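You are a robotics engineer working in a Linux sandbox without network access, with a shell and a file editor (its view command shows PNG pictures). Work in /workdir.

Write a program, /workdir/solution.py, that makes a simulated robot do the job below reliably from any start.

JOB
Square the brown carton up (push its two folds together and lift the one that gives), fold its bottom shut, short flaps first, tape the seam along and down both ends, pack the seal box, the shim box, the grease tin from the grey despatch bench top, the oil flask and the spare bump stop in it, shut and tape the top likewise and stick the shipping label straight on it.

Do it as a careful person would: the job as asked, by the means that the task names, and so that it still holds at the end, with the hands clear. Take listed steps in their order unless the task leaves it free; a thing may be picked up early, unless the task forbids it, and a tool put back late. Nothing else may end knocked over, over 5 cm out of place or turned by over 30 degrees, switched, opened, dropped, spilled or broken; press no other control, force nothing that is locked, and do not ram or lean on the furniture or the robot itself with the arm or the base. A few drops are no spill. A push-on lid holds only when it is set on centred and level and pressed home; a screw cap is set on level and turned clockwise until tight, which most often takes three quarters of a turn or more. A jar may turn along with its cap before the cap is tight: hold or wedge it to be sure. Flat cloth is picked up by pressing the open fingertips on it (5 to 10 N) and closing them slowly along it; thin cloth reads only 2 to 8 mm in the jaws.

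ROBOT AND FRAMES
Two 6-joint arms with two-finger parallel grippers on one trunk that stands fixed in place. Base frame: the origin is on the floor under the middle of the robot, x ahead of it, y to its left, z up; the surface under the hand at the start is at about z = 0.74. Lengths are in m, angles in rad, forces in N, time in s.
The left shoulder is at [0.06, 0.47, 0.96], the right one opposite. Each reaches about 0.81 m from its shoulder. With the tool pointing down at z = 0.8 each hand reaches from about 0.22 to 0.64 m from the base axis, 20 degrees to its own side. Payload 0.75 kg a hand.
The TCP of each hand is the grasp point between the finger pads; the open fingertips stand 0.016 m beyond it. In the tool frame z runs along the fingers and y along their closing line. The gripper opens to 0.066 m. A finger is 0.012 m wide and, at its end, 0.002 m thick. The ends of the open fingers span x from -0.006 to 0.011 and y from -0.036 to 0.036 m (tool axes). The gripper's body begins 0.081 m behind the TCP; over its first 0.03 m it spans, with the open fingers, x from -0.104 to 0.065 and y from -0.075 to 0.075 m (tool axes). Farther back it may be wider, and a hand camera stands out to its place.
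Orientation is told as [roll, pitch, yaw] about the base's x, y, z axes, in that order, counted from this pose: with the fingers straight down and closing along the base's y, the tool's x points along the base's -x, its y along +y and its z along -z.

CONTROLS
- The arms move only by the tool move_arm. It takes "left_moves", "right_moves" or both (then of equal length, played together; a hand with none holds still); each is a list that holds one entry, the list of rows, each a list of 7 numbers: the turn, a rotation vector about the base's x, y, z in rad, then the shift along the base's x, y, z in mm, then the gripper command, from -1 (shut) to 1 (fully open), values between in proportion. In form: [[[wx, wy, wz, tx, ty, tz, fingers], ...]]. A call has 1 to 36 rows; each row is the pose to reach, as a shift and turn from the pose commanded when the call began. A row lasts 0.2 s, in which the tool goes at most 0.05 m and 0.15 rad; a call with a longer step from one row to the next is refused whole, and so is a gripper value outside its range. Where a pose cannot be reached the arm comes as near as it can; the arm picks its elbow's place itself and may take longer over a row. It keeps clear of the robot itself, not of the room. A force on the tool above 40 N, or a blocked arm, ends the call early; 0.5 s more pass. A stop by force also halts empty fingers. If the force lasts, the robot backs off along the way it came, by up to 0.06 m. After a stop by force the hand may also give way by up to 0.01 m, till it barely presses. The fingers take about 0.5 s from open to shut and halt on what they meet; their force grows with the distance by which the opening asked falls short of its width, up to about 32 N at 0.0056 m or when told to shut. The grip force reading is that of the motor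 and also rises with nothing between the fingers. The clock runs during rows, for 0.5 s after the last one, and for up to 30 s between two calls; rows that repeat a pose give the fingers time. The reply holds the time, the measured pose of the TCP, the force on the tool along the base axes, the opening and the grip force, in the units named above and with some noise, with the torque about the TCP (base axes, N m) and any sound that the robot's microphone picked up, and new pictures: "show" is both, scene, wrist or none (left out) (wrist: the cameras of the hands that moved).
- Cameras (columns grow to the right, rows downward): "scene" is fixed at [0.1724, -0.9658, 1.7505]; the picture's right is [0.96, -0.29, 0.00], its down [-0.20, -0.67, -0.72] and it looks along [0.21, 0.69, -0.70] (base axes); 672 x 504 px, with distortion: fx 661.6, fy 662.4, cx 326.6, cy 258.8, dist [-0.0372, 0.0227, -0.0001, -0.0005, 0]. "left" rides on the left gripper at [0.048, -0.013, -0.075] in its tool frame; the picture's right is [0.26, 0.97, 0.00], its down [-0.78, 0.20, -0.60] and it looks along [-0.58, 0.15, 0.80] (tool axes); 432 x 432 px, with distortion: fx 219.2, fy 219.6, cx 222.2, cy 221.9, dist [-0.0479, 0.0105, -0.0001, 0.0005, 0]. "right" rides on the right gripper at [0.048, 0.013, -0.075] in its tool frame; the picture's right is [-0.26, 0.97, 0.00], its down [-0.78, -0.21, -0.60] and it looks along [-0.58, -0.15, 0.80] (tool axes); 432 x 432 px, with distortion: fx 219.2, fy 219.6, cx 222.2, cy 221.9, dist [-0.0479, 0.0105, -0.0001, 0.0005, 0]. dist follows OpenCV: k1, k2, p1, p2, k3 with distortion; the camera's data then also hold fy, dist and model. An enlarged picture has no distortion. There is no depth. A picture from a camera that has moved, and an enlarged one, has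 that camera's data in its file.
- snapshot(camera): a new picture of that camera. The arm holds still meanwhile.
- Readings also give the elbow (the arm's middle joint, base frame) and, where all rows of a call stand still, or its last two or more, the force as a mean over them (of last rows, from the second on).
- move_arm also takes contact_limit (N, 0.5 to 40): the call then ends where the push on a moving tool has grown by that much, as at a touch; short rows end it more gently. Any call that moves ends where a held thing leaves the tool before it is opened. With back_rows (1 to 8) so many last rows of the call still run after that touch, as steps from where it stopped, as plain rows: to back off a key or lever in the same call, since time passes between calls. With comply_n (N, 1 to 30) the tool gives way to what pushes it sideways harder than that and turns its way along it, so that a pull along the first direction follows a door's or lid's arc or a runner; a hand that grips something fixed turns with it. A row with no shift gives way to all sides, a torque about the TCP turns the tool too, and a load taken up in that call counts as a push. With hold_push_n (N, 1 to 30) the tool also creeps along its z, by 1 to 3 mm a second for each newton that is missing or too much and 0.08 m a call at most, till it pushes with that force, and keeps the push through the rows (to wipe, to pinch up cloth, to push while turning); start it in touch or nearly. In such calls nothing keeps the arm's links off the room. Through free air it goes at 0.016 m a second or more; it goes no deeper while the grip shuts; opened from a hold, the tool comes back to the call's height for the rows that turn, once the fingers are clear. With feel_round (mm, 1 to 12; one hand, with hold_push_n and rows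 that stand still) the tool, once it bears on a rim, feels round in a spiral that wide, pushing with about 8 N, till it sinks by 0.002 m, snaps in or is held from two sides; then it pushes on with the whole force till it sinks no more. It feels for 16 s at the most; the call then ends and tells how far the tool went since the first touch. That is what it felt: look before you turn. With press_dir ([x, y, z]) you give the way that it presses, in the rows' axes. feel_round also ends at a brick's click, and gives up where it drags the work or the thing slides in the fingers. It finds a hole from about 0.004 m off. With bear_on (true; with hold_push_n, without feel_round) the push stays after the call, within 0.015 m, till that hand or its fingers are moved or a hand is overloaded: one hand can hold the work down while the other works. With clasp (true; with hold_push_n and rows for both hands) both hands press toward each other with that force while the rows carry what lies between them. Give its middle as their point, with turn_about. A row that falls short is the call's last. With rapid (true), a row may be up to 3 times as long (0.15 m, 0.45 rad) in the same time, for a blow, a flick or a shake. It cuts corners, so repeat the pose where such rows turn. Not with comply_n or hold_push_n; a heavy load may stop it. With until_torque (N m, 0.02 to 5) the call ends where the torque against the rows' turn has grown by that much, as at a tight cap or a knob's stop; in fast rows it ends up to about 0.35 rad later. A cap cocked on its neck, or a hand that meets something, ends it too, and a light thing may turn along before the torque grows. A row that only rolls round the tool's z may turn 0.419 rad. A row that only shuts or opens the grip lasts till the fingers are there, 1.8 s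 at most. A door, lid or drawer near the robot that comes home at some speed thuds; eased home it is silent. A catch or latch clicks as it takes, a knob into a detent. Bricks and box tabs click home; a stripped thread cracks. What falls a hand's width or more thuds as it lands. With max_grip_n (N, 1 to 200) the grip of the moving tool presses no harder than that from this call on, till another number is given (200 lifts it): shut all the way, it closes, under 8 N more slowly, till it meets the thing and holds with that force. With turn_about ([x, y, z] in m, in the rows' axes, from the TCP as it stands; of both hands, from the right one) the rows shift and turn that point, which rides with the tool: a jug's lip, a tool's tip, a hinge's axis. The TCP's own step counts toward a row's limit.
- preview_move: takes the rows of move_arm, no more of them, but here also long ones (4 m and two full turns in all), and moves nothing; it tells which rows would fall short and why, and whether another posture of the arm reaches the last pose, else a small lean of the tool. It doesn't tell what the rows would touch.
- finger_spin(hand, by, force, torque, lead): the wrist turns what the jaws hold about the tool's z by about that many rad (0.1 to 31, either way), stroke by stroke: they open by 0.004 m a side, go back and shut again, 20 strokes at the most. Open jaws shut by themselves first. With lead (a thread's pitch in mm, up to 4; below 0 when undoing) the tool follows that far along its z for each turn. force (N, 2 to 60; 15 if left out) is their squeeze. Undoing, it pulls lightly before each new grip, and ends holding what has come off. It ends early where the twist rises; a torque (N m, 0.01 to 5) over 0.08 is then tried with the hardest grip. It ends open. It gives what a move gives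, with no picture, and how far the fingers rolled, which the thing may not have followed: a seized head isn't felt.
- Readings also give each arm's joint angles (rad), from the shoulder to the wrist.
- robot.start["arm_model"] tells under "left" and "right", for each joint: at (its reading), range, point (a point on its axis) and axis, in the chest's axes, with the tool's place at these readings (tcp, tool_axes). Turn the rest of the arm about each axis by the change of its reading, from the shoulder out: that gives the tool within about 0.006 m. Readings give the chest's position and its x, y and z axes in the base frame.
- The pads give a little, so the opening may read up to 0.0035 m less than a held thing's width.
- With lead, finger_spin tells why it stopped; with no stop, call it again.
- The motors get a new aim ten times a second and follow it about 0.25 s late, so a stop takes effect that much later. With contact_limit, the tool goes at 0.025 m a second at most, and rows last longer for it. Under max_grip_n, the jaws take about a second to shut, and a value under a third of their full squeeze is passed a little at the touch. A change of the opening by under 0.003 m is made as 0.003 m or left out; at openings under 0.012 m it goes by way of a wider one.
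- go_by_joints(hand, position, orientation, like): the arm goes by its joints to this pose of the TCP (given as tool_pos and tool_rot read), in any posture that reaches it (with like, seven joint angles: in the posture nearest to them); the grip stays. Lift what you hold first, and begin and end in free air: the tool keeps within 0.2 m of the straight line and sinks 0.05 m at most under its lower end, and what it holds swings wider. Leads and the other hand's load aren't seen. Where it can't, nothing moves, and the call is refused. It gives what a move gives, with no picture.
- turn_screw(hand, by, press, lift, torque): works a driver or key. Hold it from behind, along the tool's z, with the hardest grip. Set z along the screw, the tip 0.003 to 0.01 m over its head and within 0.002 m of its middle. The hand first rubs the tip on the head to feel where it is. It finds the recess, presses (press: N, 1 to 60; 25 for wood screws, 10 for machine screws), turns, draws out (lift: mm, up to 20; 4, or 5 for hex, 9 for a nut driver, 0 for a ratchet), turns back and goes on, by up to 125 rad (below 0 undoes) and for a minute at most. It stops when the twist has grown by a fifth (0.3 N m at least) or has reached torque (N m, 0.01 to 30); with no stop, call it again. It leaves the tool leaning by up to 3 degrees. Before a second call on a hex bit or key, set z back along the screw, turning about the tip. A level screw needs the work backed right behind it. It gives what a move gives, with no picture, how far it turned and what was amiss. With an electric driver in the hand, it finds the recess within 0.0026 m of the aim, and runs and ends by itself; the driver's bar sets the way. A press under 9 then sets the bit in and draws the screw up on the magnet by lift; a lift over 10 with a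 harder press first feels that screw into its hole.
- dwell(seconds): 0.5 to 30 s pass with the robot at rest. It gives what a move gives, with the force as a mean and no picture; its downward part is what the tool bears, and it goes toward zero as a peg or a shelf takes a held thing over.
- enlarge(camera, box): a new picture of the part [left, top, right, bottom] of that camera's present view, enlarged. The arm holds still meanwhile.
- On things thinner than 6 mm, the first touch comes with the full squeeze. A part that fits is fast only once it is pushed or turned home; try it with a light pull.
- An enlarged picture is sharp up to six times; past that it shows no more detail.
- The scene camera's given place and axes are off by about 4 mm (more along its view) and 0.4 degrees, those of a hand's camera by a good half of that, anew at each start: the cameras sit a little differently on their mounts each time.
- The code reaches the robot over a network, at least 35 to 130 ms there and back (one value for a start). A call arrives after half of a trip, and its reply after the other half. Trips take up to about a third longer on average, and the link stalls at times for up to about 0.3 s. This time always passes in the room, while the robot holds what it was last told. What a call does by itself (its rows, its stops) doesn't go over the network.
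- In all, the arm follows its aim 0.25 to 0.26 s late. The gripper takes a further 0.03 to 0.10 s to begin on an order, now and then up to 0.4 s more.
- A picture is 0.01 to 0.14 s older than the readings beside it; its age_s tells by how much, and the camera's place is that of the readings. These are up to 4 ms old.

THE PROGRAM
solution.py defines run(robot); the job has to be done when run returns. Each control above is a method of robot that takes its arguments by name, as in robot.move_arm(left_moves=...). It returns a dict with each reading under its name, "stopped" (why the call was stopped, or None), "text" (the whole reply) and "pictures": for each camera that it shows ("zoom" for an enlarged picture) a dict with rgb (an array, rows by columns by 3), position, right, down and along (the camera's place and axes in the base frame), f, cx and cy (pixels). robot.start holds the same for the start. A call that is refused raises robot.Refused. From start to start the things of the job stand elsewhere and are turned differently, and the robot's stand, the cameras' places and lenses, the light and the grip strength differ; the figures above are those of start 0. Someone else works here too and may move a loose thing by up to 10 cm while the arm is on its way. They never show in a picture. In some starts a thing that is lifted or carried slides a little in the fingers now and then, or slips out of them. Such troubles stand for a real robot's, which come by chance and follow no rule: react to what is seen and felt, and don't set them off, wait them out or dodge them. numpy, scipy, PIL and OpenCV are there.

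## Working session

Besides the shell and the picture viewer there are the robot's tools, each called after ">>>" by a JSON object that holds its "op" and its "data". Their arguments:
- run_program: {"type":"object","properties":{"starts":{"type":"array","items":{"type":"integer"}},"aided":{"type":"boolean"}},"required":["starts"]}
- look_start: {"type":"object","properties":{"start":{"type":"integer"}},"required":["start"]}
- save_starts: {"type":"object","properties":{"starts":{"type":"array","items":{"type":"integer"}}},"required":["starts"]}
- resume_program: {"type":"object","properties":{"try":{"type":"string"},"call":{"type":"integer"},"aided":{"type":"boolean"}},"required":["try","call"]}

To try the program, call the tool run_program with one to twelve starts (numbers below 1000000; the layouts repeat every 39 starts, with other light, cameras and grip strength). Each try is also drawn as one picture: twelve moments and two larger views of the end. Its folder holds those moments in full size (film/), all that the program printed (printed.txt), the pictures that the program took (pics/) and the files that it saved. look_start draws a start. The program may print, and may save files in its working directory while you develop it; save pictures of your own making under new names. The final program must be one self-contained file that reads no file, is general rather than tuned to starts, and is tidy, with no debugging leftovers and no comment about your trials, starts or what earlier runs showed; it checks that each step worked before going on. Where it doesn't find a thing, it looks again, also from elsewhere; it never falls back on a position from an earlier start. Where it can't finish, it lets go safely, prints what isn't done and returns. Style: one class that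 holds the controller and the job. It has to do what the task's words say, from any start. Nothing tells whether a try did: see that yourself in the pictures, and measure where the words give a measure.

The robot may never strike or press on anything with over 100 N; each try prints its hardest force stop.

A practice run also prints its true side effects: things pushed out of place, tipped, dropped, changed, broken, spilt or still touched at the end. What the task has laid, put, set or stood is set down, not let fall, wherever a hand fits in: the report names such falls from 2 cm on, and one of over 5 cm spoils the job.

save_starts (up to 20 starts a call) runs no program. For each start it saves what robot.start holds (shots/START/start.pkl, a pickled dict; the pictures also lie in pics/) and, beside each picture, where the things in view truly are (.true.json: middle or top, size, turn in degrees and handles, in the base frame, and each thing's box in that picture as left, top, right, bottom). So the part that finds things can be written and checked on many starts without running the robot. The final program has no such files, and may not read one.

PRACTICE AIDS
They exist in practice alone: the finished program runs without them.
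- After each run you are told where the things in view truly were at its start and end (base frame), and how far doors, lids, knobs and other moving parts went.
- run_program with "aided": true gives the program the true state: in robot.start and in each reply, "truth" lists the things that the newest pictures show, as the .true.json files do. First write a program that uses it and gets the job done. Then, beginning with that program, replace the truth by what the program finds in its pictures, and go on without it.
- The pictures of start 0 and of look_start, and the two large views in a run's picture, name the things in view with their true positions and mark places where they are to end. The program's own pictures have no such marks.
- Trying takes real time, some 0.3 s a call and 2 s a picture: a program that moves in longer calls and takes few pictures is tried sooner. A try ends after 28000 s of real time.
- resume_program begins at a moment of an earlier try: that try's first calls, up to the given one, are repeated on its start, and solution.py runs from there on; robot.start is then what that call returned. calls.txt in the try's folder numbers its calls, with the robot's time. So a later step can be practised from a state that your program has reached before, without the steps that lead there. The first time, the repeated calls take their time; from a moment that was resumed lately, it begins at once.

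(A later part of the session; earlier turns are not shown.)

```bash
cd /workdir; cat src/d_look.py src/e_bench.py
```

```text
    # ------------------------------------------------------------ looking

    def picture(self, camera, box=None):
        """A view through a camera, with the parts that the arms hide marked as not known."""
        if box is None:
            reply = self.call("snapshot", camera=camera)
        else:
            reply = self.call("enlarge", camera=camera, box=[int(edge) for edge in box])
        picture = next(iter(reply["pictures"].values()))
        lens, rgb = straighten(picture)
        view = dict(lens=lens, camera=camera, mount=camera_pose(picture))
        if camera in SIDE:
            view.update(joints=self.joints(camera), mount=inverse(self.reading(camera)) @ view["mount"])
        eye, hidden = self.eye(view), np.zeros(rgb.shape[:2], np.uint8)
        grey = bench_colour(view, eye, rgb)
        self.grey[camera] = self.grey[camera] if grey is None else grey
        view.update(colour_maps(rgb / self.grey[camera]))
        for hand in SIDE:
            middles, radii = arm_balls(hand, self.joints(hand))
            for middle, radius in zip(middles, radii):
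                depth = (middle - eye[:3, 3]) @ eye[:3, 2]
                if depth > 0.02 and (hand != camera or radius < 0.03 and depth < 0.11):
                    size = (radius + (0.004 if hand == camera else 0.015)) / depth * view["lens"][0, 0]
                    cv2.circle(hidden, np.clip(project(view, eye, middle), -9000, 9000).astype(int).tolist(), int(size), 1, -1)
        hidden &= view["value"] < 0.7
        view["known"] = 1 - cv2.dilate(hidden, np.ones((5, 5))).astype(np.float32)
        return view

    def eye(self, view, errors=None):
        """Where the view's camera truly was."""
        camera = view["camera"]
        errors = (errors or self.errors)[camera]
        mount = nudged(view["mount"], errors[12:])
        return true_pose(camera, errors, view["joints"]) @ mount if camera in SIDE else mount

    def above(self, views, names, height, low, high, step):
        return from_above(views, [self.eye(view) for view in views], names, height, low, high, step)

    def facing(self, hand, place, target, roll=0.0):
        """Tool pose with the hand's camera at place and target in the part of its picture that the fingers leave free."""
        mount = self.mount[hand]
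        sight = axes(mount[:3, :3] @ [0, -0.4, 1], X)
        home = unit((shoulder(hand) - place) * [1, 1, 0])
        turn = axes(np.asarray(target) - place, rot(Z * roll) @ home - 0.3 * Z) @ sight.T
        return pose(place - turn @ mount[:3, 3], turn)

    def viewpoints(self, hand, target, places, rolls=(0, 0.6, -0.6, 1.2, -1.2), other=None):
        """Those poses for a look at target from these places that the arm can take in free air."""
        other = self.aim[OTHER[hand]] if other is None else joints_for(OTHER[hand], other)[0]
        for place in places:
            for roll in rolls:
                frame = self.facing(hand, np.array(place, float), target, roll)
                joints, margin = joints_for(hand, frame)
                if margin > 0.12 and self.clearance(hand, joints, other) > 0.035:
                    yield frame

    def look(self, hand, target, places):
        """A view of target from the first of these places that the hand can get to, as a list."""
        for frame in self.viewpoints(hand, target, places):
            self.travel(**{hand: frame})
            return [self.picture(hand)]
        return []

    def withdraw(self, *hands):
        """Takes hands up and to their own sides."""
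        self.travel(**{hand: pose([0.26, 0.36 * SIDE[hand] - 0.12, 1.06], TOOL_DOWN) for hand in hands})

    def overview(self):
        """Views that together show the whole bench."""
        views = []
        for hand, targets in (("right", [(0.42, -0.6), (0.48, -0.22)]), ("left", [(0.36, -0.04), (0.55, 0.2), (0.32, 0.28)])):
            for x, y in targets:
                places = [(x - back, y + SIDE[hand] * 0.04, z) for back in (0.06, 0.1, 0.15) for z in (1.14, 1.2)]
                views += self.look(hand, [x, y, TABLE], places)
            self.withdraw(hand)
        return views + [self.picture("scene")]

    def views_of(self, target, hands, turn=0.0):
        """Views of target by these hands, each from its own side, and by the scene camera."""
        frames = {}
        for hand in hands:
            way = bearing(shoulder(hand) - target) + SIDE[hand] * turn
            places = [target + out * heading(way + aside) + up * Z
                      for out, up in ((0.25, 0.29), (0.29, 0.26), (0.19, 0.35)) for aside in (0, 0.4, -0.4)]
            for frame in islice(self.viewpoints(hand, target, places, other=frames.get(OTHER[hand])), 1):
                frames[hand] = frame
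        if frames:
            self.travel(**frames)
        return [self.picture(camera) for camera in [*frames, "scene"]]

    def calibrate(self, views):
        """Finds the flat carton and, from views of it in many postures, how the arms and cameras truly stand."""
        views = list(views)
        maps, grid, _ = self.above(views, ["card"], TABLE + 0.007, (0.05, -0.75), (0.8, 0.25), 0.005)
        score, fold = match(maps, grid, BLANK, np.arange(-170, -9, 4) * DEG)
        if score < 0.4:
            raise Trouble("the flat carton was not found")
        middle, fold = fold[:3, 3], fold @ pose([-(LENGTH + WIDTH) / 2, 0, -0.007])
        chance = np.random.default_rng(0)
        for hand in ("right", "left"):
            places = middle + chance.uniform([-0.28, -0.3, 0.22], [0.06, 0.36, 0.42], (150, 3))
            frames = list(self.viewpoints(hand, middle, places, (-1.3, -0.6, 0, 0.6, 1.3)))
            postures = np.array([joints_for(hand, frame)[0] for frame in frames]) * [2, 2, 2, 1, 1, 0.7]
            nearest, chosen = np.linalg.norm(postures - postures.mean(axis=0), axis=1), []
            for _ in range(7):
                chosen.append(nearest.argmax())
                nearest = np.minimum(nearest, np.linalg.norm(postures - postures[chosen[-1]], axis=1))
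            for k in sorted(chosen, key=lambda k: postures[k, 5]):
                self.travel(**{hand: frames[k]})
                views.append(self.picture(hand))
            self.withdraw(hand)

        seen = {hand: np.r_[np.zeros(12), camera_shift([view for view in views if view["camera"] == hand]), 0, 0, 0] for hand in SIDE}

        def errors(x):
            return {"left": seen["left"] + x[4:22], "right": seen["right"] + x[22:40], "scene": np.r_[np.zeros(12), x[40:]]}

        def scene(x):
            corner = 2 * DEG + x[3]
            return carton_panels(lying(slid(fold, x), corner), corner), [self.eye(view, errors(x)) for view in views]

        arm = [0.012] * 3 + [0.05] * 3 + [0.007] * 3 + [0.01] * 3 + [0.0005] * 3 + [0.005] * 3
        spread = [0.05, 0.05, 0.2, 0.004] + arm + arm + [0.005] * 3 + [0.007] * 3
        x, share = fit_outline(views, scene, spread, (0.06, 0.04, 0.02, 0.01, 0.005, 0.003, 0.002))
        if share < 0.5:
            raise Trouble("the cameras' views of the flat carton do not agree")
        self.errors = errors(x)
        self.goal = {hand: self.tool(hand) for hand in SIDE}
        self.note_carton(lying(slid(fold, x), 2 * DEG), 2 * DEG, np.zeros(8))

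    def note_carton(self, frame, corner, flaps):
        self.carton, self.corner, self.flaps = grounded(frame, corner, flaps), corner, np.array(flaps)
        self.blocks["carton"] = carton_block(self.carton, corner, flaps)

    def locate(self, hands=SIDE, corner=0.1, flaps=0.05):
        """Looks where the carton is and how it is folded. Corner and flaps tell how unsure these angles are."""
        spread = np.r_[0.03, 0.03, 0.15, corner, np.broadcast_to(flaps, 4)]
        for turn in (0, 0.6, -0.5):
            views = self.views_of(self.carton[:3, 3], hands, turn)
            eyes = [self.eye(view) for view in views]
            worth = [(view["card"] + view["tape"] - 0.5) * view["known"] * (np.linalg.norm((eye - self.carton)[:3, 3]) / view["lens"][0, 0]) ** 2
                     for view, eye in zip(views, eyes)]

            def state(x):
                angles = self.corner + x[3], self.flaps + np.r_[x[4:], np.zeros(4)]
                return grounded(slid(self.carton, x), *angles), *angles

            def cover(x):
                boxes = carton_panels(*state(x))
                return sum(cv2.sumElems(part * silhouette(view, eye, boxes))[0] for view, eye, part in zip(views, eyes, worth))

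            starts = [np.zeros(8), search(cover, spread * (1 + 3 * abs(turn)))]
            fits = [fit_outline(views, lambda x: (carton_panels(*state(x)), eyes), spread, (0.02, 0.01, 0.005, 0.003), start)
                    for start in starts]
            x, share = max(fits, key=lambda fit: fit[1])
            if share > 0.45:
                self.note_carton(*state(x))
                return share
        raise Trouble("the carton was not found in the shape that it should have")

    def find(self, name, views, low, high, step, angles):
        """Where a thing stands on the bench within these bounds, or None."""
        length, width, height, pattern = THINGS[name]
        maps, grid, _ = self.above(views, {part[0] for part in pattern}, TABLE + height, low, high, step)
        score, frame = match(maps, grid, pattern, [0] if length == width else angles)
        return shifted(frame, -height * Z) if score > 0.52 else None

    def find_near(self, name, views, place, within=0.13, degrees=180):
        """Finds a thing near a place and heading, first roughly and then closely, and notes where it is."""
        size, angles = THINGS[name][0] + 0.02, bearing(place[:, 0]) + np.arange(-degrees, degrees + 1, 10) * DEG
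        place = self.find(name, views, place[:2, 3] - size - within, place[:2, 3] + size + within, 0.003, angles)
        if place is not None:
            angles = bearing(place[:, 0]) + np.arange(-10, 10.1) * DEG
            place = self.find(name, views, place[:2, 3] - size, place[:2, 3] + size, 0.0012, angles)
        if place is not None:
            self.places[name], self.blocks[name] = place, thing_block(name, place)
        return place

    def spot(self, name):
        """Looks for a thing from close by where it was last, then from elsewhere, then all over the bench."""
        if name in self.places:
            target = apply(self.places[name], THINGS[name][2] * Z)
            hand = min(SIDE, key=lambda hand: np.linalg.norm(target - shoulder(hand)) - 0.03 * SIDE[hand])
            way = bearing(shoulder(hand) - target)
            for aside, height in ((0, 0.25), (1.2, 0.32), (-1.2, 0.32)):
                places = [target + out * heading(way + aside) + height * Z for out in (0.04, 0.08, 0.12, 0.17, 0.22)]
                if self.find_near(name, self.look(hand, target, places), self.places[name]) is not None:
                    return self.places[name]
        if self.find_near(name, self.overview(), pose([0.45, -0.55 if name == "tape gun" else 0, TABLE]), 0.45) is None:
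            raise Trouble(f"the {name} was not found")
        return self.places[name]

    # ------------------------------------------------------------ the bench and the places for the work

    def survey(self):
        """Finds the carton, the bench's edges, the leaflet's board and everything else."""
        views = self.overview()
        self.calibrate(views)
        maps, grid, _ = self.above(views, ["card", "grey", "light"], TABLE, (0.12, -0.6), (0.85, 0.6), 0.004)
        top, step = np.maximum(maps["card"], maps["grey"]), [1, 1, 1, -1, -1, -1]
        self.near_edge = grid[np.convolve(top[:70, 25:200].mean(axis=1), step, "valid").argmax() + 3, 0, 0]
        self.left_edge = grid[0, np.convolve(top[50:120, 190:].mean(axis=0), step, "valid").argmin() + 193, 1]
        foot = match({name: maps[name][90:, :225] for name in maps}, grid[90:, :225], BOARD, np.arange(-15, 16, 2) * DEG)[1]
        self.blocks["board"] = board(foot, 0.215)
        for name in THINGS:
            if self.find_near(name, views, pose([0.45, -0.6 if name == "tape gun" else 0.1, TABLE]), 0.35) is None:
                self.spot(name)
        del self.blocks["unseen"]

    def sweep(self, poses, points):
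        """Balls that cover these hand poses and carton points, and the arms' least margin."""
        middles, radii, least = [np.reshape(points, (-1, 3))], [np.full(np.size(points) // 3, 0.005)], np.inf
        for hand, frame in poses:
            joints, margin = joints_for(hand, frame)
            balls = arm_balls(hand, joints)
            middles, radii, least = middles + [balls[0]], radii + [balls[1]], min(least, margin)
        return np.concatenate(middles), np.concatenate(radii), least

    def best_place(self, places, needs, fixed=("label", "tape gun", "board", "stand")):
        """The first of the places where the work has room and is within reach, else the one that comes nearest to it."""
        best = -np.inf, None, None
        for place in places:
            middles, radii, margin = self.sweep(*needs(place))
            gap = min((block_gap(self.blocks[name], middles) - radii).min() for name in fixed)
            merit = min(gap, margin / 7, 0.02)
            if merit > best[0] + 0.001:
                best = merit, place, (middles, radii)
            if merit >= 0.02:
                break
        return best[1:]

    def places_near(self, x, y, degrees, height, turns):
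        """Frames on the bench about a wanted one, nearest first."""
        steps = product((0, 0.02, 0.04, -0.02), np.arange(-0.18, 0.07, 0.02), turns)
        steps = sorted(steps, key=lambda step: np.linalg.norm(np.array(step) * [1.3, 1, 0.003]))
        return [standing(x + dx, y + dy, (degrees + turn) * DEG, height) for dx, dy, turn in steps]

    def plan(self):
        """Chooses the places for squaring, taping and packing, and notes what part of the bench they take."""

        def clasps(frames, spot, tilt, roll=1):
            return [(hand, at_end_wall(hand, frame, spot, tilt * DEG, 0.03, roll)) for frame in frames for hand in SIDE]

        def squaring(fold):
            poses = [("left", at_left_fold(fold, -0.02, 0, 51 * DEG)), ("right", at_right_fold(fold, 0, -0.015)),
                     ("right", hooked(fold, 20 * DEG, -0.02)), ("right", hooked(fold, 137 * DEG))]
            way, spot = standing_up(lying(fold, np.pi / 2))
            points = [carton_points(lying(fold, corner), corner) for corner in np.array([2, 135]) * DEG]
            return poses + clasps(way[::2], spot, 0, -1) + clasps(way[-1:], spot, 56), points

        def taping(low):
            poses, held = [], gun_grasp(52)
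            for carton in (low, shifted(low, FLAP[0] * Z - CARD * Z)):
                poses += clasps([carton], 0.028 * Z, 60)
                poses += [(hand, on(hand, carton, degrees)) for hand in SIDE
                          for on, degrees in ((on_short_flap, 0), (on_short_flap, 150), (on_long_flap, 0), (on_long_flap, 90))]
                poses += [("left", beside_seam(carton, 0)), ("right", gun_frame(carton, 0.14, 0, 90) @ held)]
                poses += [("right", gun_frame(carton, x, z, dip) @ held) for x, z, dip in ((0.14, 0.1, 90), (-0.15, 0, 35), (-0.16, 0, 56))]
            gun = [apply(gun_frame(low, x, 0, dip), GUN_BALLS[:, :3] + [0.02, 0.04, 0]) for x, dip in ((0.14, 90), (-0.16, 56))]
            return poses, np.concatenate([carton_points(low, flaps=np.r_[OPEN, SHUT]), *gun])

        def packing(carton):
            poses = [("left", shifted(in_slot(carton, name), rise * Z)) for name in SLOTS for rise in (0, 0.1)]
            way, spot = turning_over(shifted(self.work_place, FLAP[0] * Z), carton)
            poses += clasps([carton], 0.028 * Z, 63) + clasps(way[-1:], spot, -35) + clasps(way[12:13], spot, 7)
            return poses, carton_points(carton, flaps=np.r_[OPEN, SHUT])

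        edge = self.near_edge
        self.fold_place, first = self.best_place(self.places_near(max(0.37, edge + 0.11), 0.04, -90, 0, (0, 8, -8, 16, -16)), squaring)
        self.work_place, second = self.best_place(self.places_near(max(0.35, edge + 0.12), -0.1, -38, ON_END, (0, 8, -8, -16)), taping)
        self.pack_place, third = self.best_place(self.places_near(max(0.35, edge + 0.13), -0.05, -75, ON_END, (0, 6, -8, -16)), packing)
        stood = standing_up(lying(self.fold_place, np.pi / 2))[0][-1]
        points = [carton_points(lying(fold, 0.03), 0.03) for fold in self.drag_way()]
        points += [carton_points(blend(*ends, share)) for ends in ((stood, self.work_place), (self.pack_place, self.work_place))
                   for share in (0, 0.3, 0.6)]
        middles, radii = (np.concatenate(parts) for parts in zip(first, second, third, self.sweep([], points)[:2]))
        low = middles[:, 2] - radii < TABLE + 0.05
        self.taken = middles[low, :2], radii[low]

    def spare_room(self, name, place):
        """How far an item at this place is from the part of the bench that the work takes."""
        middles, radii = self.taken
        frame, half = thing_block(name, place)
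        return (block_gap((frame, half), np.c_[middles, np.full(len(radii), frame[2, 3])]) - radii).min()

    # ------------------------------------------------------------ items

    def merit(self, hand, frame, blocks):
        """How well a hand can get to a pose among blocks: its least gap or joint margin, in m, up to 12 mm."""
        joints, margin = joints_for(hand, frame)
        if margin < 0:
            return margin
        middles, radii = arm_balls(hand, joints)
        gap = min((block_gap(block, middles) - radii).min() for block in blocks)
        return min(gap, margin / 10, joints_for(hand, leaned(hand, shifted(frame, 0.06 * Z)), joints)[1] / 5, 0.012)

    def around(self, name, **instead):
        """The blocks round a thing; the hands' fingertips may come down to the bench and to flat card."""
        blocks = {**self.blocks, **instead}
        return [(shifted(frame, -0.01 * Z), half) if other == "bench" or other == "carton" and min(half) < 0.01 else (frame, half)
                for other, (frame, half) in blocks.items() if other != name]

    def grasps(self, name, hand, place, leans, blocks):
        """Usable tool poses round an item at this place, the most fitting first."""
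        length, width, height, _ = THINGS[name]
        middle = np.array([-0.008 * (name == "oil flask"), 0, height / 2])
        home = bearing(place[:3, 3] - shoulder(hand)) - bearing(place[:, 0])
        turns = home + np.arange(0, 360, 20) * DEG if length == width else np.array([0, np.pi])
        found = []
        for lean, tilt, turn in product(leans, (0, 12, -12) if length != width else [0], turns):
            grasp = pose(middle, rot(Z * turn) @ hand_axes(lean, tilt)) @ pose(-FINGERTIP)
            merit = self.merit(hand, place @ grasp, blocks)
            if merit > -0.002:
                found.append((merit - 2e-4 * (abs(lean - leans[0]) + abs(tilt)) - 1e-3 * abs(wrap(turn - home)), grasp))
        return [grasp for _, grasp in sorted(found, key=lambda entry: -entry[0])]

    def packing_grasps(self, name, place, offsets=(0, 10, -10, 20, -20)):
        """Grasps by which an item can be set level into the carton when that stands ready for packing."""
        blocks = self.around(name, carton=carton_block(self.pack_place, np.pi / 2, np.r_[OPEN, SHUT]))
        return self.grasps(name, "left", place, SLOTS[name][2] + np.array(offsets), blocks)

    def pick(self, name, hand, choose, force):
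        """Grips a thing by the grasp that choose gives for its place, with a last look on the way down."""
        for _ in range(4):
            place = self.places[name]
            grasp = choose(place)
            self.travel(grip={hand: 1}, **{hand: place @ grasp @ pose(-0.09 * Z)})
            if self.find_near(name, [self.picture(hand)], place, 0.02, 10) is None:
                self.spot(name)
            elif np.abs(difference(place, self.places[name]) * [1, 1, 0, 0, 0, 0.1]).max() < 0.015:
                break
        else:
            raise Trouble(f"the {name} is not where it was seen")
        target = self.places[name] @ grasp
        self.move(free=[hand], **{hand: target @ pose(-0.045 * Z)})
        self.settle(hand)
        self.move(speed=0.05, **{hand: target})
        self.move(grip={hand: -1}, rest=7, options={"max_grip_n": force})
        self.held[hand] = name, inverse(self.tool(hand)) @ self.places[name]
        del self.blocks[name]

    def holds(self, hand):
        """Whether the jaws stand at the width of what they should hold."""
        name = self.held[hand][0]
        return -0.011 < self.opening(hand) - (0.022 if name == "tape gun" else 2 * THINGS[name][1]) < 0.005

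    def take_item(self, name, hand, choose):
        """Picks an item up, after a look at how it sits between the fingers."""
        self.pick(name, hand, choose, 10)
        meant = self.held[hand][1]
        place = self.find_near(name, [self.picture(hand)], self.places[name], 0.02, 20)
        self.blocks.pop(name, None)
        if place is not None:
            self.held[hand] = name, inverse(self.tool(hand)) @ place
        if not self.holds(hand) or np.linalg.norm((self.held[hand][1] - meant)[:3, 3]) > 0.015:
            self.release(hand)
            raise Trouble(f"the {name} was not gripped properly")
        self.move(speed=0.1, free=[hand], **{hand: self.raised(hand, 0.07)})

    def release(self, hand, gap=0.008):
        """Opens the jaws a little, and notes where the thing now stands."""
        name, frame = self.held.pop(hand)
        place = self.tool(hand) @ frame
        self.places[name] = standing(*place[:2, 3], bearing(place[:, 0]), 0)
        self.blocks[name] = thing_block(name, self.places[name])
        self.move(grip={hand: min(1.0, (self.opening(hand) + gap + 0.002) / 0.033 - 1)}, rest=3)

    def set_down(self, hand, place):
        """Sets what the hand holds down on the bench."""
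        name, frame = self.held[hand]
        target = shifted(place @ inverse(frame), 0.001 * Z)
        self.travel(**{hand: leaned(hand, shifted(target, 0.07 * Z))})
        self.move(free=[hand], **{hand: shifted(target, 0.02 * Z)})
        self.move(speed=0.02, **{hand: target})
        if not self.holds(hand):
            raise Trouble(f"the {name} slipped out")
        self.release(hand, 0.016)
        self.move(free=[hand], speed=0.1, **{hand: [self.back_off(hand, 0.04), leaned(hand, shifted(self.back_off(hand, 0.04), 0.05 * Z))]})

    def ready(self, name, place):
        return self.spare_room(name, place) > 0.015 and len(self.packing_grasps(name, place)) > 0

    def parking(self, name, hand, grasp, final=True):
        """A free place for an item held by this grasp: out of the work's way if final, else just nearer to the left arm."""
        size, blocks = THINGS[name][0], self.around(name)
        spots = level_grid((max(self.near_edge, 0.2) + size + 0.01, -0.2), (0.66, self.left_edge - size - 0.005), 0.02, TABLE).reshape(-1, 3)
        others = [block for other, block in self.blocks.items() if other not in (name, "bench")]
        free = np.min([block_gap(block, spots + 0.01 * Z) for block in others], axis=0) - size
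        away = (np.linalg.norm(spots[:, None, :2] - self.taken[0], axis=2) - self.taken[1]).min(axis=1) - size
        far = np.linalg.norm((spots - shoulder("left"))[:, :2], axis=1)
        now = np.linalg.norm((self.places[name][:3, 3] - shoulder("left"))[:2])
        usable = (free > 0.012) & (away > 0.005 if final else far < now - 0.06)
        worth = np.minimum(free, 0.035) + final * np.minimum(away, 0.04) - (0.1 if final else 1) * np.abs(far - 0.35)
        for k in sorted(np.nonzero(usable)[0], key=lambda k: -worth[k])[:60]:
            home = bearing(spots[k] - shoulder(hand)) - bearing(-grasp[:, 0])
            for turn in (0, 0.7, -0.7, 1.5, -1.5, 2.3, -2.3):
                place = standing(*spots[k, :2], home + turn, 0)
                if self.merit(hand, place @ grasp, blocks) > 0.006 and (not final or self.ready(name, place)):
                    return place
        return None

    def park(self, name):
        """Moves an item out of the work's way, or at least towards the left arm."""
        self.spot(name)
        if self.ready(name, self.places[name]):
            return
        lean = SLOTS[name][2]
        for final, (hand, leans) in product((True, False), (("left", [max(lean, 0), 10, 25, 40, 50, -20]), ("right", [45, 30, 15, 0]))):
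            for grasp in self.grasps(name, hand, self.places[name], leans, self.around(name))[:4]:
                place = self.parking(name, hand, grasp, final)
                if place is not None:
                    self.withdraw(OTHER[hand])
                    self.take_item(name, hand, lambda seen: self.checked(name, hand, seen, grasp))
                    return self.set_down(hand, place)
        raise Trouble(f"there is no way to move the {name} aside")

    def checked(self, name, hand, place, grasp):
        if self.merit(hand, place @ grasp, self.around(name)) < -0.006:
            raise Trouble(f"the {name} cannot be gripped as planned")
        return grasp

    def clear_bench(self):
        """Moves aside the items that are in the work's way or that could not be packed from where they are."""
        for _ in range(4):
            names = [name for name in SLOTS if not self.ready(name, self.places[name])]
            for name in sorted(names, key=lambda name: -self.places[name][1, 3]):
                try:
                    self.park(name)
                except Trouble as trouble:
                    self.recover(trouble)
        for name in SLOTS:
            if self.spare_room(name, self.places[name]) < 0:
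                raise Trouble(f"the {name} is still in the way")
```

```bash
cd /workdir; cat src/f_carton.py src/g_tape.py src/h_job.py
```

```text
    # ------------------------------------------------------------ squaring the carton

    def left_fold(self):
        return self.carton @ inverse(lying(np.eye(4), self.corner))

    def drag_way(self):
        """The flat carton's way to the place for squaring: turning early or late, as keeps it clear of things."""
        middle = pose([(LENGTH + WIDTH) / 2, 0, 0])
        start = self.left_fold() @ middle
        change = difference(start, self.fold_place @ middle)
        ways = [[nudged(start, change * np.repeat([share**early, share ** (1 / early)], 3)) @ inverse(middle)
                 for share in np.linspace(0, 1, 9)] for early in (1, 2, 0.5)]

        def crowding(way):
            points = np.concatenate([carton_points(lying(fold, 0), 0) for fold in way])
            return sum(np.maximum(0.015 - block_gap(self.blocks[name], points), 0).sum() for name in ("tape gun", "label", "board"))

        return min(ways, key=crowding)

    def drag(self):
        """Slides the flat carton to the place for squaring, with both hands if the left one reaches it."""
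        for allowed in (0.015, 0.015, 0.02, 0.035):
            if np.abs(difference(self.left_fold(), self.fold_place) * [1, 1, 0, 0, 0, 0.2]).max() < allowed:
                return
            way, spots = self.drag_way(), {"left": 0.07, "right": 0.33}
            if room("left", [on_blank("left", fold, 0.07, z) for fold in way for z in (0.04, 0)]) < 0.1:
                spots = {"right": 0.21}
                self.withdraw("left")
            self.travel(grip={hand: 1 for hand in spots}, **{hand: on_blank(hand, way[0], x, 0.04) for hand, x in spots.items()})
            paths, press = {hand: [on_blank(hand, fold, x, 0.002) for fold in way] for hand, x in spots.items()}, {"hold_push_n": 4}
            self.move(speed=0.05, free=spots, **{hand: shifted(path[0], 0.006 * Z) for hand, path in paths.items()})
            self.move(speed=0.015, rest=10, options=press, **{hand: path[0] for hand, path in paths.items()})
            self.move(speed=0.06, spin=0.3, options=press, **{hand: path[1:] for hand, path in paths.items()})
            self.move(free=spots, **{hand: self.raised(hand, 0.06) for hand in spots})
            self.note_carton(lying(way[-1], self.corner), self.corner, self.flaps)
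            self.locate(corner=0.02, flaps=0.01)
        raise Trouble("the flat carton could not be slid to its place")

    def open_blank(self, extra):
        """Pushes the two folds together and lifts the right one, until the walls stay a little open."""
        fold = self.left_fold()

        def folds(degrees, stop, push, lift):
            dip = np.interp(degrees, [30, 70], [73, 51]) * DEG
            return dict(left=at_left_fold(fold, stop, lift - 0.004, dip), right=at_right_fold(fold, degrees * DEG, push, lift))

        self.travel(grip={"left": 1, "right": 1}, **folds(0, -0.012, -0.012, 0.06))
        self.move(free=SIDE, **folds(0, -0.012, -0.012, 0.012))
        self.settle(*SIDE)
        self.move(speed=0.015, **folds(0, -0.012, -0.012, 0.0015))
        self.move(speed=0.03, **folds(0, 0.01, 0.012 + extra, 0.0015))
        flat = self.span()
        for degrees, push in ((6, 0.018), (12, 0.022), (20, 0.022), (30, 0.022)):
            self.move(speed=0.05, **folds(degrees, 0.009, push + extra, 0))
        opened = self.span() < flat - 0.008
        for degrees, push in ((45, 0.012), (60, 0.008), (75, 0.008)) if opened else ():
            self.move(speed=0.05, **folds(degrees, 0.008, push, 0))
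        end = 25 * opened
        self.move(speed=0.07, **folds(end, 0.002, 0, 0.002))
        self.move(speed=0.1, free=SIDE, **folds(end, -0.02, -0.04, 0.03))
        self.note_carton(lying(fold, (2 + 16 * opened) * DEG), (2 + 16 * opened) * DEG, self.flaps)
        self.locate(corner=0.2, flaps=0.02)

    def overbend(self):
        """Pushes the walls over, well past square, so that they spring back to about square."""
        fold, rest, dip = self.left_fold(), self.corner / DEG, 51 * DEG

        def arc(start, end):
            return [hooked(fold, degrees * DEG, np.interp(degrees, [70, 95, 137], [0.006, 0.004, 0]),
                           np.interp(degrees, [30, 70, 88], [0.003, 0, -0.012])) for degrees in np.linspace(start, end, 8)[1:]]

        self.travel(grip={"left": 1, "right": 1}, left=at_left_fold(fold, -0.02, 0.04, dip), right=hooked(fold, self.corner, -0.02, 0.05))
        self.move(free=SIDE, left=at_left_fold(fold, -0.012, 0.008, dip), right=hooked(fold, self.corner, -0.02))
        self.move(speed=0.015, left=[at_left_fold(fold, x, 0, dip) for x in (-0.008, 0.002)],
                  right=[hooked(fold, self.corner, push) for push in (-0.01, 0.004)])
        self.move(speed=0.08, right=arc(rest, 92))
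        self.move(free=["left"], left=[at_left_fold(fold, x, z, dip) for x, z in ((-0.02, 0.008), (-0.07, 0.08), (-0.14, 0.18))])
        self.move(speed=0.06, right=arc(92, 137))
        self.call("dwell", seconds=10)
        self.move(speed=0.08, right=[hooked(fold, degrees * DEG, 0, np.interp(degrees, [90, 137], [0.012, -0.004]))
                                     for degrees in np.linspace(130, 90, 7)])
        self.move(free=["right"], right=hooked(fold, 90 * DEG, -0.05, 0.07))
        self.note_carton(lying(fold, 80 * DEG), 80 * DEG, self.flaps)
        self.locate(corner=0.25, flaps=0.02)

    def square(self):
        for extra in (0, 0.002, 0.005, 0.008, 0.01):
            if self.corner < 10 * DEG:
                self.drag()
                self.open_blank(extra)
            if 10 * DEG <= self.corner < 68 * DEG:
                self.overbend()
            if self.corner >= 68 * DEG:
                return
        raise Trouble("the carton does not stay square")

    # ------------------------------------------------------------ carrying the carton between both hands

    def clasping(self, hand, way, spot):
        """The hand's roll and tilts along the carton's way that keep it best within reach and clear of things."""
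        tilts, best = np.arange(-63, 64, 7) * DEG, (np.inf,)
        blocks = [block for name, block in self.blocks.items() if name != "carton"]
        for roll in (1, -1):
            costs, paths, before = np.zeros(len(tilts)), [[] for _ in tilts], None
            for k, frame in enumerate(way):
                gap = 0.025 if k in (0, len(way) - 1) else 0.0
                joints, margins = map(np.array, zip(*[joints_for(hand, at_end_wall(hand, frame, spot, tilt, gap, roll)) for tilt in tilts]))
                middles, radii = map(np.array, zip(*[arm_balls(hand, angles) for angles in joints]))
                clear = np.min([block_gap(block, middles) - radii for block in blocks], axis=(0, 2))
                own = block_gap(carton_block(frame, np.pi / 2, self.flaps), middles + gap * SIDE[hand] * frame[:3, 0]) - radii
                steps = np.zeros((len(tilts), len(tilts))) if before is None else ((joints[:, None] - before) ** 2).sum(axis=2)
                steps = steps**2 + costs + 20 * (tilts[:, None] - tilts) ** 2
                costs = steps.min(axis=1) + 100 * np.maximum(0.3 - margins, 0) ** 2 + 2e4 * np.maximum(0.025 - clear, 0) ** 2
                costs += 0.05 * tilts**4
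                costs += 5e4 * np.maximum(0.006 - own[radii > 0.015].reshape(len(tilts), -1).min(axis=1), 0) ** 2
                paths, before = [paths[j] + [tilt] for j, tilt in zip(steps.argmin(axis=1), tilts)], joints
            best = min(best, (costs.min(), roll, paths[costs.argmin()]))
        return best[1:]

    def carry(self, way, spot, force):
        """Clasps the carton between both hands by its end walls and takes it along the way."""
        grips = {hand: self.clasping(hand, way, spot) for hand in SIDE}
        skew, clasp = 1 / np.tan(self.corner), dict(hold_push_n=force, clasp=True)

        def hands(part, gap=0.0):
            return {hand: np.array([at_end_wall(hand, frame, spot + skew * spot[1] * X, tilt, gap + 0.002 + 0.033 * abs(skew), roll)
                                    for frame, tilt in zip(way, tilts)])[part] for hand, (roll, tilts) in grips.items()}

        def check():
            if abs(self.span() - LENGTH - 0.015) > 0.025:
                raise Trouble("the carton is not between the hands")

        self.travel(grip={"left": 1, "right": 1}, **hands(0, 0.022))
        self.move(free=SIDE, **hands(0, 0.008))
        self.move(speed=0.02, rest=0, **hands(0))
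        self.move(rest=15, options=clasp, **hands(0))
        check()
        self.move(speed=0.1, spin=0.5, rest=0, options=clasp, **hands(slice(1, -1)))
        self.move(speed=0.02, options=clasp, **hands(-1))
        check()
        self.move(speed=0.06, free=SIDE, **hands(-1, 0.03))

    def stand_up(self):
        """Stands the squared carton on its top flaps."""
        way, spot = standing_up(self.carton)
        self.carry(way, spot, 6)
        self.note_carton(way[-1], (self.corner + np.pi / 2) / 2, self.flaps)
        self.locate(corner=0.15)

    def shift(self, place, force):
        """Takes the standing carton to a place on the bench, unless it is there."""
        for _ in range(3):
            place = shifted(place, (self.carton[2, 3] - place[2, 3]) * Z)
            if np.abs(difference(self.carton, place) * [1, 1, 0, 0, 0, 0.15]).max() < 0.018:
                return
            self.carry(*sliding(self.carton, place), force)
            self.note_carton(place, self.corner, self.flaps)
            self.locate()
        raise Trouble("the carton could not be set at its place")

    def turn_over(self):
        """Turns the carton from its open flaps onto its taped bottom."""
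        if self.flaps[0] > 1:
            self.carry(*turning_over(self.carton, self.pack_place), 4)
            self.note_carton(self.pack_place, np.pi / 2, np.r_[OPEN, SHUT])
        self.locate(corner=0.03, flaps=0.1)
        self.shift(self.pack_place, 4)

    # ------------------------------------------------------------ folding the flaps

    def fold_short_flaps(self):
        """Holds both short flaps far down in the carton for a while, so that they spring back to about level."""
        begin = min(self.flaps[1], self.flaps[3], 60 * DEG) / DEG

        def hands(angles, press=0.0):
            return {hand: [on_short_flap(hand, self.carton, degrees, press) for degrees in angles] for hand in SIDE}

        self.travel(grip={"left": -1, "right": -1}, **{hand: path[0] for hand, path in hands([begin], -0.025).items()})
        self.move(free=SIDE, **hands([begin], -0.012))
        self.move(speed=0.06, **hands(np.linspace(begin, 162, 16)))
        self.call("dwell", seconds=12)
        self.move(speed=0.08, **hands(np.linspace(150, 70, 7)))
        self.move(free=SIDE, **{hand: self.raised(hand, 0.08) for hand in SIDE})
        self.flaps[[1, 3]] = 87 * DEG
        self.locate(flaps=[0.05, 0.02, 0.05, 0.02])

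    def fold_long_flaps(self):
        """Folds both long flaps down and leaves the left hand holding them."""
        carton, begin = self.carton, min(self.flaps[0], self.flaps[2]) / DEG

        def hands(angles, press):
            return {hand: [on_long_flap(hand, carton, degrees, press) for degrees in angles] for hand in SIDE}

        self.travel(grip={"left": 1, "right": -1}, **{hand: path[0] for hand, path in hands([begin], -0.025).items()})
        self.move(free=SIDE, **hands([begin], -0.012))
        self.move(speed=0.03, **hands(np.linspace(begin, max(begin, 45), 5), 0.004))
        self.move(speed=0.035, **hands(np.linspace(max(begin, 45), 90, 6), 0.004))
        self.move(speed=0.03, left=on_long_flap("left", carton, 90, 0.012))
        self.move(free=["right"], right=[self.back_off("right", 0.04), shifted(self.back_off("right", 0.1), 0.03 * Z)])
        self.flaps[[0, 2]] = 45 * DEG
        if (self.tool("left") - on_long_flap("left", carton, 90))[2, 3] > 0.012:
            raise Trouble("the long flaps do not lie flat")
        self.note_carton(carton, self.corner, np.r_[SHUT, self.flaps[4:]])

    # ------------------------------------------------------------ taping

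    def take_gun(self):
        def choose(place):
            blocks = self.around("tape gun")
            return max((gun_grasp(lean) for lean in (40, 35, 30, 25, 20)), key=lambda grasp: self.merit("right", place @ grasp, blocks))

        self.spot("tape gun")
        self.pick("tape gun", "right", choose, 200)
        self.gun_picked = self.places["tape gun"] @ inverse(self.held["right"][1])
        if not self.holds("right"):
            self.release("right", 0.02)
            raise Trouble("the tape gun was not gripped")
        self.move(speed=0.08, free=["right"], right=self.raised("right", 0.2))
        self.held["right"] = "tape gun", inverse(gun_grasp(52, -0.043, 0.022))

    def return_gun(self):
        """Lays the tape gun back; its head comes down first and turns it level in the fingers."""
        self.travel(right=leaned("right", shifted(self.gun_picked, 0.12 * Z)))
        self.move(free=["right"], right=shifted(self.gun_picked, 0.06 * Z))
        self.move(speed=0.03, right=self.gun_picked)
        self.held["right"] = "tape gun", inverse(self.gun_picked) @ self.places["tape gun"]
        self.release("right", 0.022)
        self.move(free=["right"], right=[self.back_off("right", 0.025), shifted(self.back_off("right", 0.025), 0.12 * Z)])

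    def roll(self, *stations, speed=0.04):
        """Takes the gun's roller through stations (x, z, dip, push along x, push along z) of the carton; gives where it got to."""
        gun = self.held["right"][1]
        self.move(speed=speed, right=[pressed("right", gun_frame(self.carton, x + 0.001 * along, z + 0.0005 * up, dip) @ inverse(gun),
                                              self.carton[:3, :3] @ [along, 0, up], apply(gun, ROLLER))
                                      for x, z, dip, along, up in stations])
        return apply(inverse(self.carton) @ self.tool("right") @ gun, ROLLER)

    def run_tape(self):
        """Rolls the tape up the far end, along the seam and down the near end, and cuts it there."""
        carton, wall, top = self.carton, LENGTH / 2 + CARD + 0.012, ON_END + 0.012
        self.move(speed=0.04, left=on_long_flap("left", carton, 90, 0.028))
        self.travel(right=gun_frame(carton, wall + 0.025, top + 0.05, 90) @ inverse(self.held["right"][1]))
        self.roll((wall + 0.018, 0, 90, 0, 0), speed=0.08)
        self.rest_free(["right"])
        self.roll((wall + 0.005, 0, 90, 0, 0), (wall, 0, 90, -5, 0), speed=0.025)
        self.roll((wall, 0.04, 90, -5.5, 0), (wall - 0.003, top - 0.005, 88, -4.5, 0), (0.1, top, 85, -1, -9), (0.04, top, 80, -1, -9))
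        lifted = on_long_flap("left", carton, 90, -0.012)
        self.move(speed=0.06, free=["left"], left=[lifted, shifted(lifted, carton[:3, :3] @ [-0.02, 0, 0.028])])
        self.move(free=["left"], left=beside_seam(carton, -0.025))
        self.move(speed=0.05, left=beside_seam(carton, 0.024))
        level = self.roll((-0.03, top, 60, -1, -8), (-0.08, top, 36, -1, -8), (-0.1, top, 35, -1, -8))[2]
        for x in np.arange(-0.12, -0.165, -0.005):
            x, _, z = self.roll((x, top, 35, -1, -7), speed=0.03)
            if z < level - 0.01:
                break
        self.roll((x, 0.038, 35, 1.5, 0), (x + 0.003, 0.036, 35, 7, 0), speed=0.03)
        self.roll((x + 0.003, 0, 35, 7, 0))
        self.roll((x + 0.003, 0, 56, 4, 0))
        self.roll((-0.16, 0, 56, 0, 0), (-0.17, 0.12, 56, 0, 0), speed=0.06)
        self.rest_free(["right"])
        self.move(speed=0.06, free=["left"], left=[beside_seam(carton, -0.012), beside_seam(carton, -0.012) @ pose(-0.08 * Z)])

    def shut(self):
        """Folds the carton's upper end shut, short flaps first, and tapes it."""
        self.fold_short_flaps()
        self.fold_long_flaps()
        self.take_gun()
        self.sight_gun()
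        self.run_tape()
        self.return_gun()
        self.locate(corner=0.03, flaps=0.02)

    # ------------------------------------------------------------ packing and labelling

    def pack(self, name):
        """Sets an item down at its place in the carton."""

        def choose(place):
            for grasp in self.packing_grasps(name, place):
                return grasp
            raise Trouble(f"the {name} cannot be gripped for packing")

        self.spot(name)
        if not self.packing_grasps(name, self.places[name]):
            self.park(name)
        self.take_item(name, "left", choose)
        target = in_slot(self.carton, name, self.held["left"][1])
        over = [shifted(target, 0.12 * Z), leaned("left", shifted(target, 0.22 * Z))]
        self.travel(left=over[1])
        self.move(free=["left"], speed=0.1, left=over[0])
        self.settle("left")
        self.move(speed=0.06, left=shifted(target, 0.015 * Z))
        self.move(speed=0.02, left=target)
        if not self.holds("left"):
            raise Trouble(f"the {name} slipped out")
        self.release("left")
        del self.blocks[name]
        self.move(free=["left"], speed=0.08, left=over)

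    def take_label(self):
        label = self.spot("label")
        self.travel(grip={"left": -0.3}, left=at_label(label, 0.04))
        self.settle("left")
        self.move(speed=0.05, free=["left"], left=at_label(label))
        self.settle("left")
        self.move(grip={"left": -1}, rest=5, options={"max_grip_n": 200})
        self.move(speed=0.04, left=[at_label(label, 0.01, 0.02), at_label(label, 0.03, 0.08)])
        self.move(free=["left"], left=at_label(label, 0.05, 0.2))

    def stick_label(self):
        """Lays the label lengthwise on the carton's top and presses it on."""
        carton = self.carton
        self.travel(left=laying_label(carton, -0.021, 0.14))
        self.move(free=["left"], left=laying_label(carton, -0.021, 0.09))
        self.settle("left")
        self.move(speed=0.04, left=[laying_label(carton, x, z) for x, z in ((-0.021, 0.06), (-0.029, 0.04), (-0.036, 0.02), (-0.039, 0.008))])
        self.travel(grip={"right": -1}, right=dabbing(carton, 0.04, 0, 0.03))
        self.move(speed=0.025, right=dabbing(carton, 0.04, 0, -0.008))
        self.move(grip={"left": -0.7}, rest=3)
        self.move(speed=0.03, left=laying_label(carton, -0.065, 0.014))
        self.move(free=["left"], left=laying_label(carton, -0.12, 0.06))
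        for x, y in ((0, 0), (-0.04, 0), (-0.04, 0.022), (0.04, 0.022), (0.04, -0.022), (-0.04, -0.022)):
            self.move(speed=0.06, free=["right"], right=[shifted(self.goal["right"], 0.025 * Z), dabbing(carton, x, y, 0.012)])
            self.move(speed=0.025, right=dabbing(carton, x, y, -0.008))
        self.move(free=["right"], right=self.raised("right", 0.08))

    # ------------------------------------------------------------ the job

    def recover(self, trouble):
        """Gets both hands free and empty after a step went wrong."""
        print("Trying again:", trouble)
        for hand in SIDE:
            if hand in self.held and not self.holds(hand):
                del self.held[hand]
            start = self.goal[hand] if hand in self.held else self.back_off(hand, 0.015)
            self.move(speed=0.06, free=[hand], **{hand: [start, leaned(hand, shifted(start, 0.06 * Z))]})
        for hand, (name, _) in list(self.held.items()):
            if name == "tape gun":
                self.return_gun()
            else:
                self.set_down(hand, self.places[name])

    def attempt(self, step, *arguments):
        """Does a step, and begins it anew if it goes wrong."""
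        for _ in range(2):
            try:
                return step(*arguments)
            except Trouble as trouble:
                self.recover(trouble)
        return step(*arguments)

    def prepare(self):
        self.survey()
        self.plan()

    def to_work_place(self, force):
        self.shift(self.work_place, force)

    def label(self):
        self.take_label()
        self.stick_label()

    def steps(self):
        return [("survey", self.prepare), ("clear", self.clear_bench), ("square", self.square), ("stand", self.stand_up),
                ("short1", self.fold_short_flaps), ("place1", self.to_work_place, 4), ("long1", self.fold_long_flaps),
                ("gun1", self.take_gun), ("sight1", self.sight_gun), ("bottom", self.run_tape), ("return1", self.return_gun),
                ("turn", self.turn_over), *[(name.split()[0], self.pack, name) for name in SLOTS],
                ("short2", self.fold_short_flaps), ("place2", self.to_work_place, 7), ("long2", self.fold_long_flaps),
                ("gun2", self.take_gun), ("sight2", self.sight_gun), ("top", self.run_tape), ("return2", self.return_gun),
                ("label", self.label)]
```

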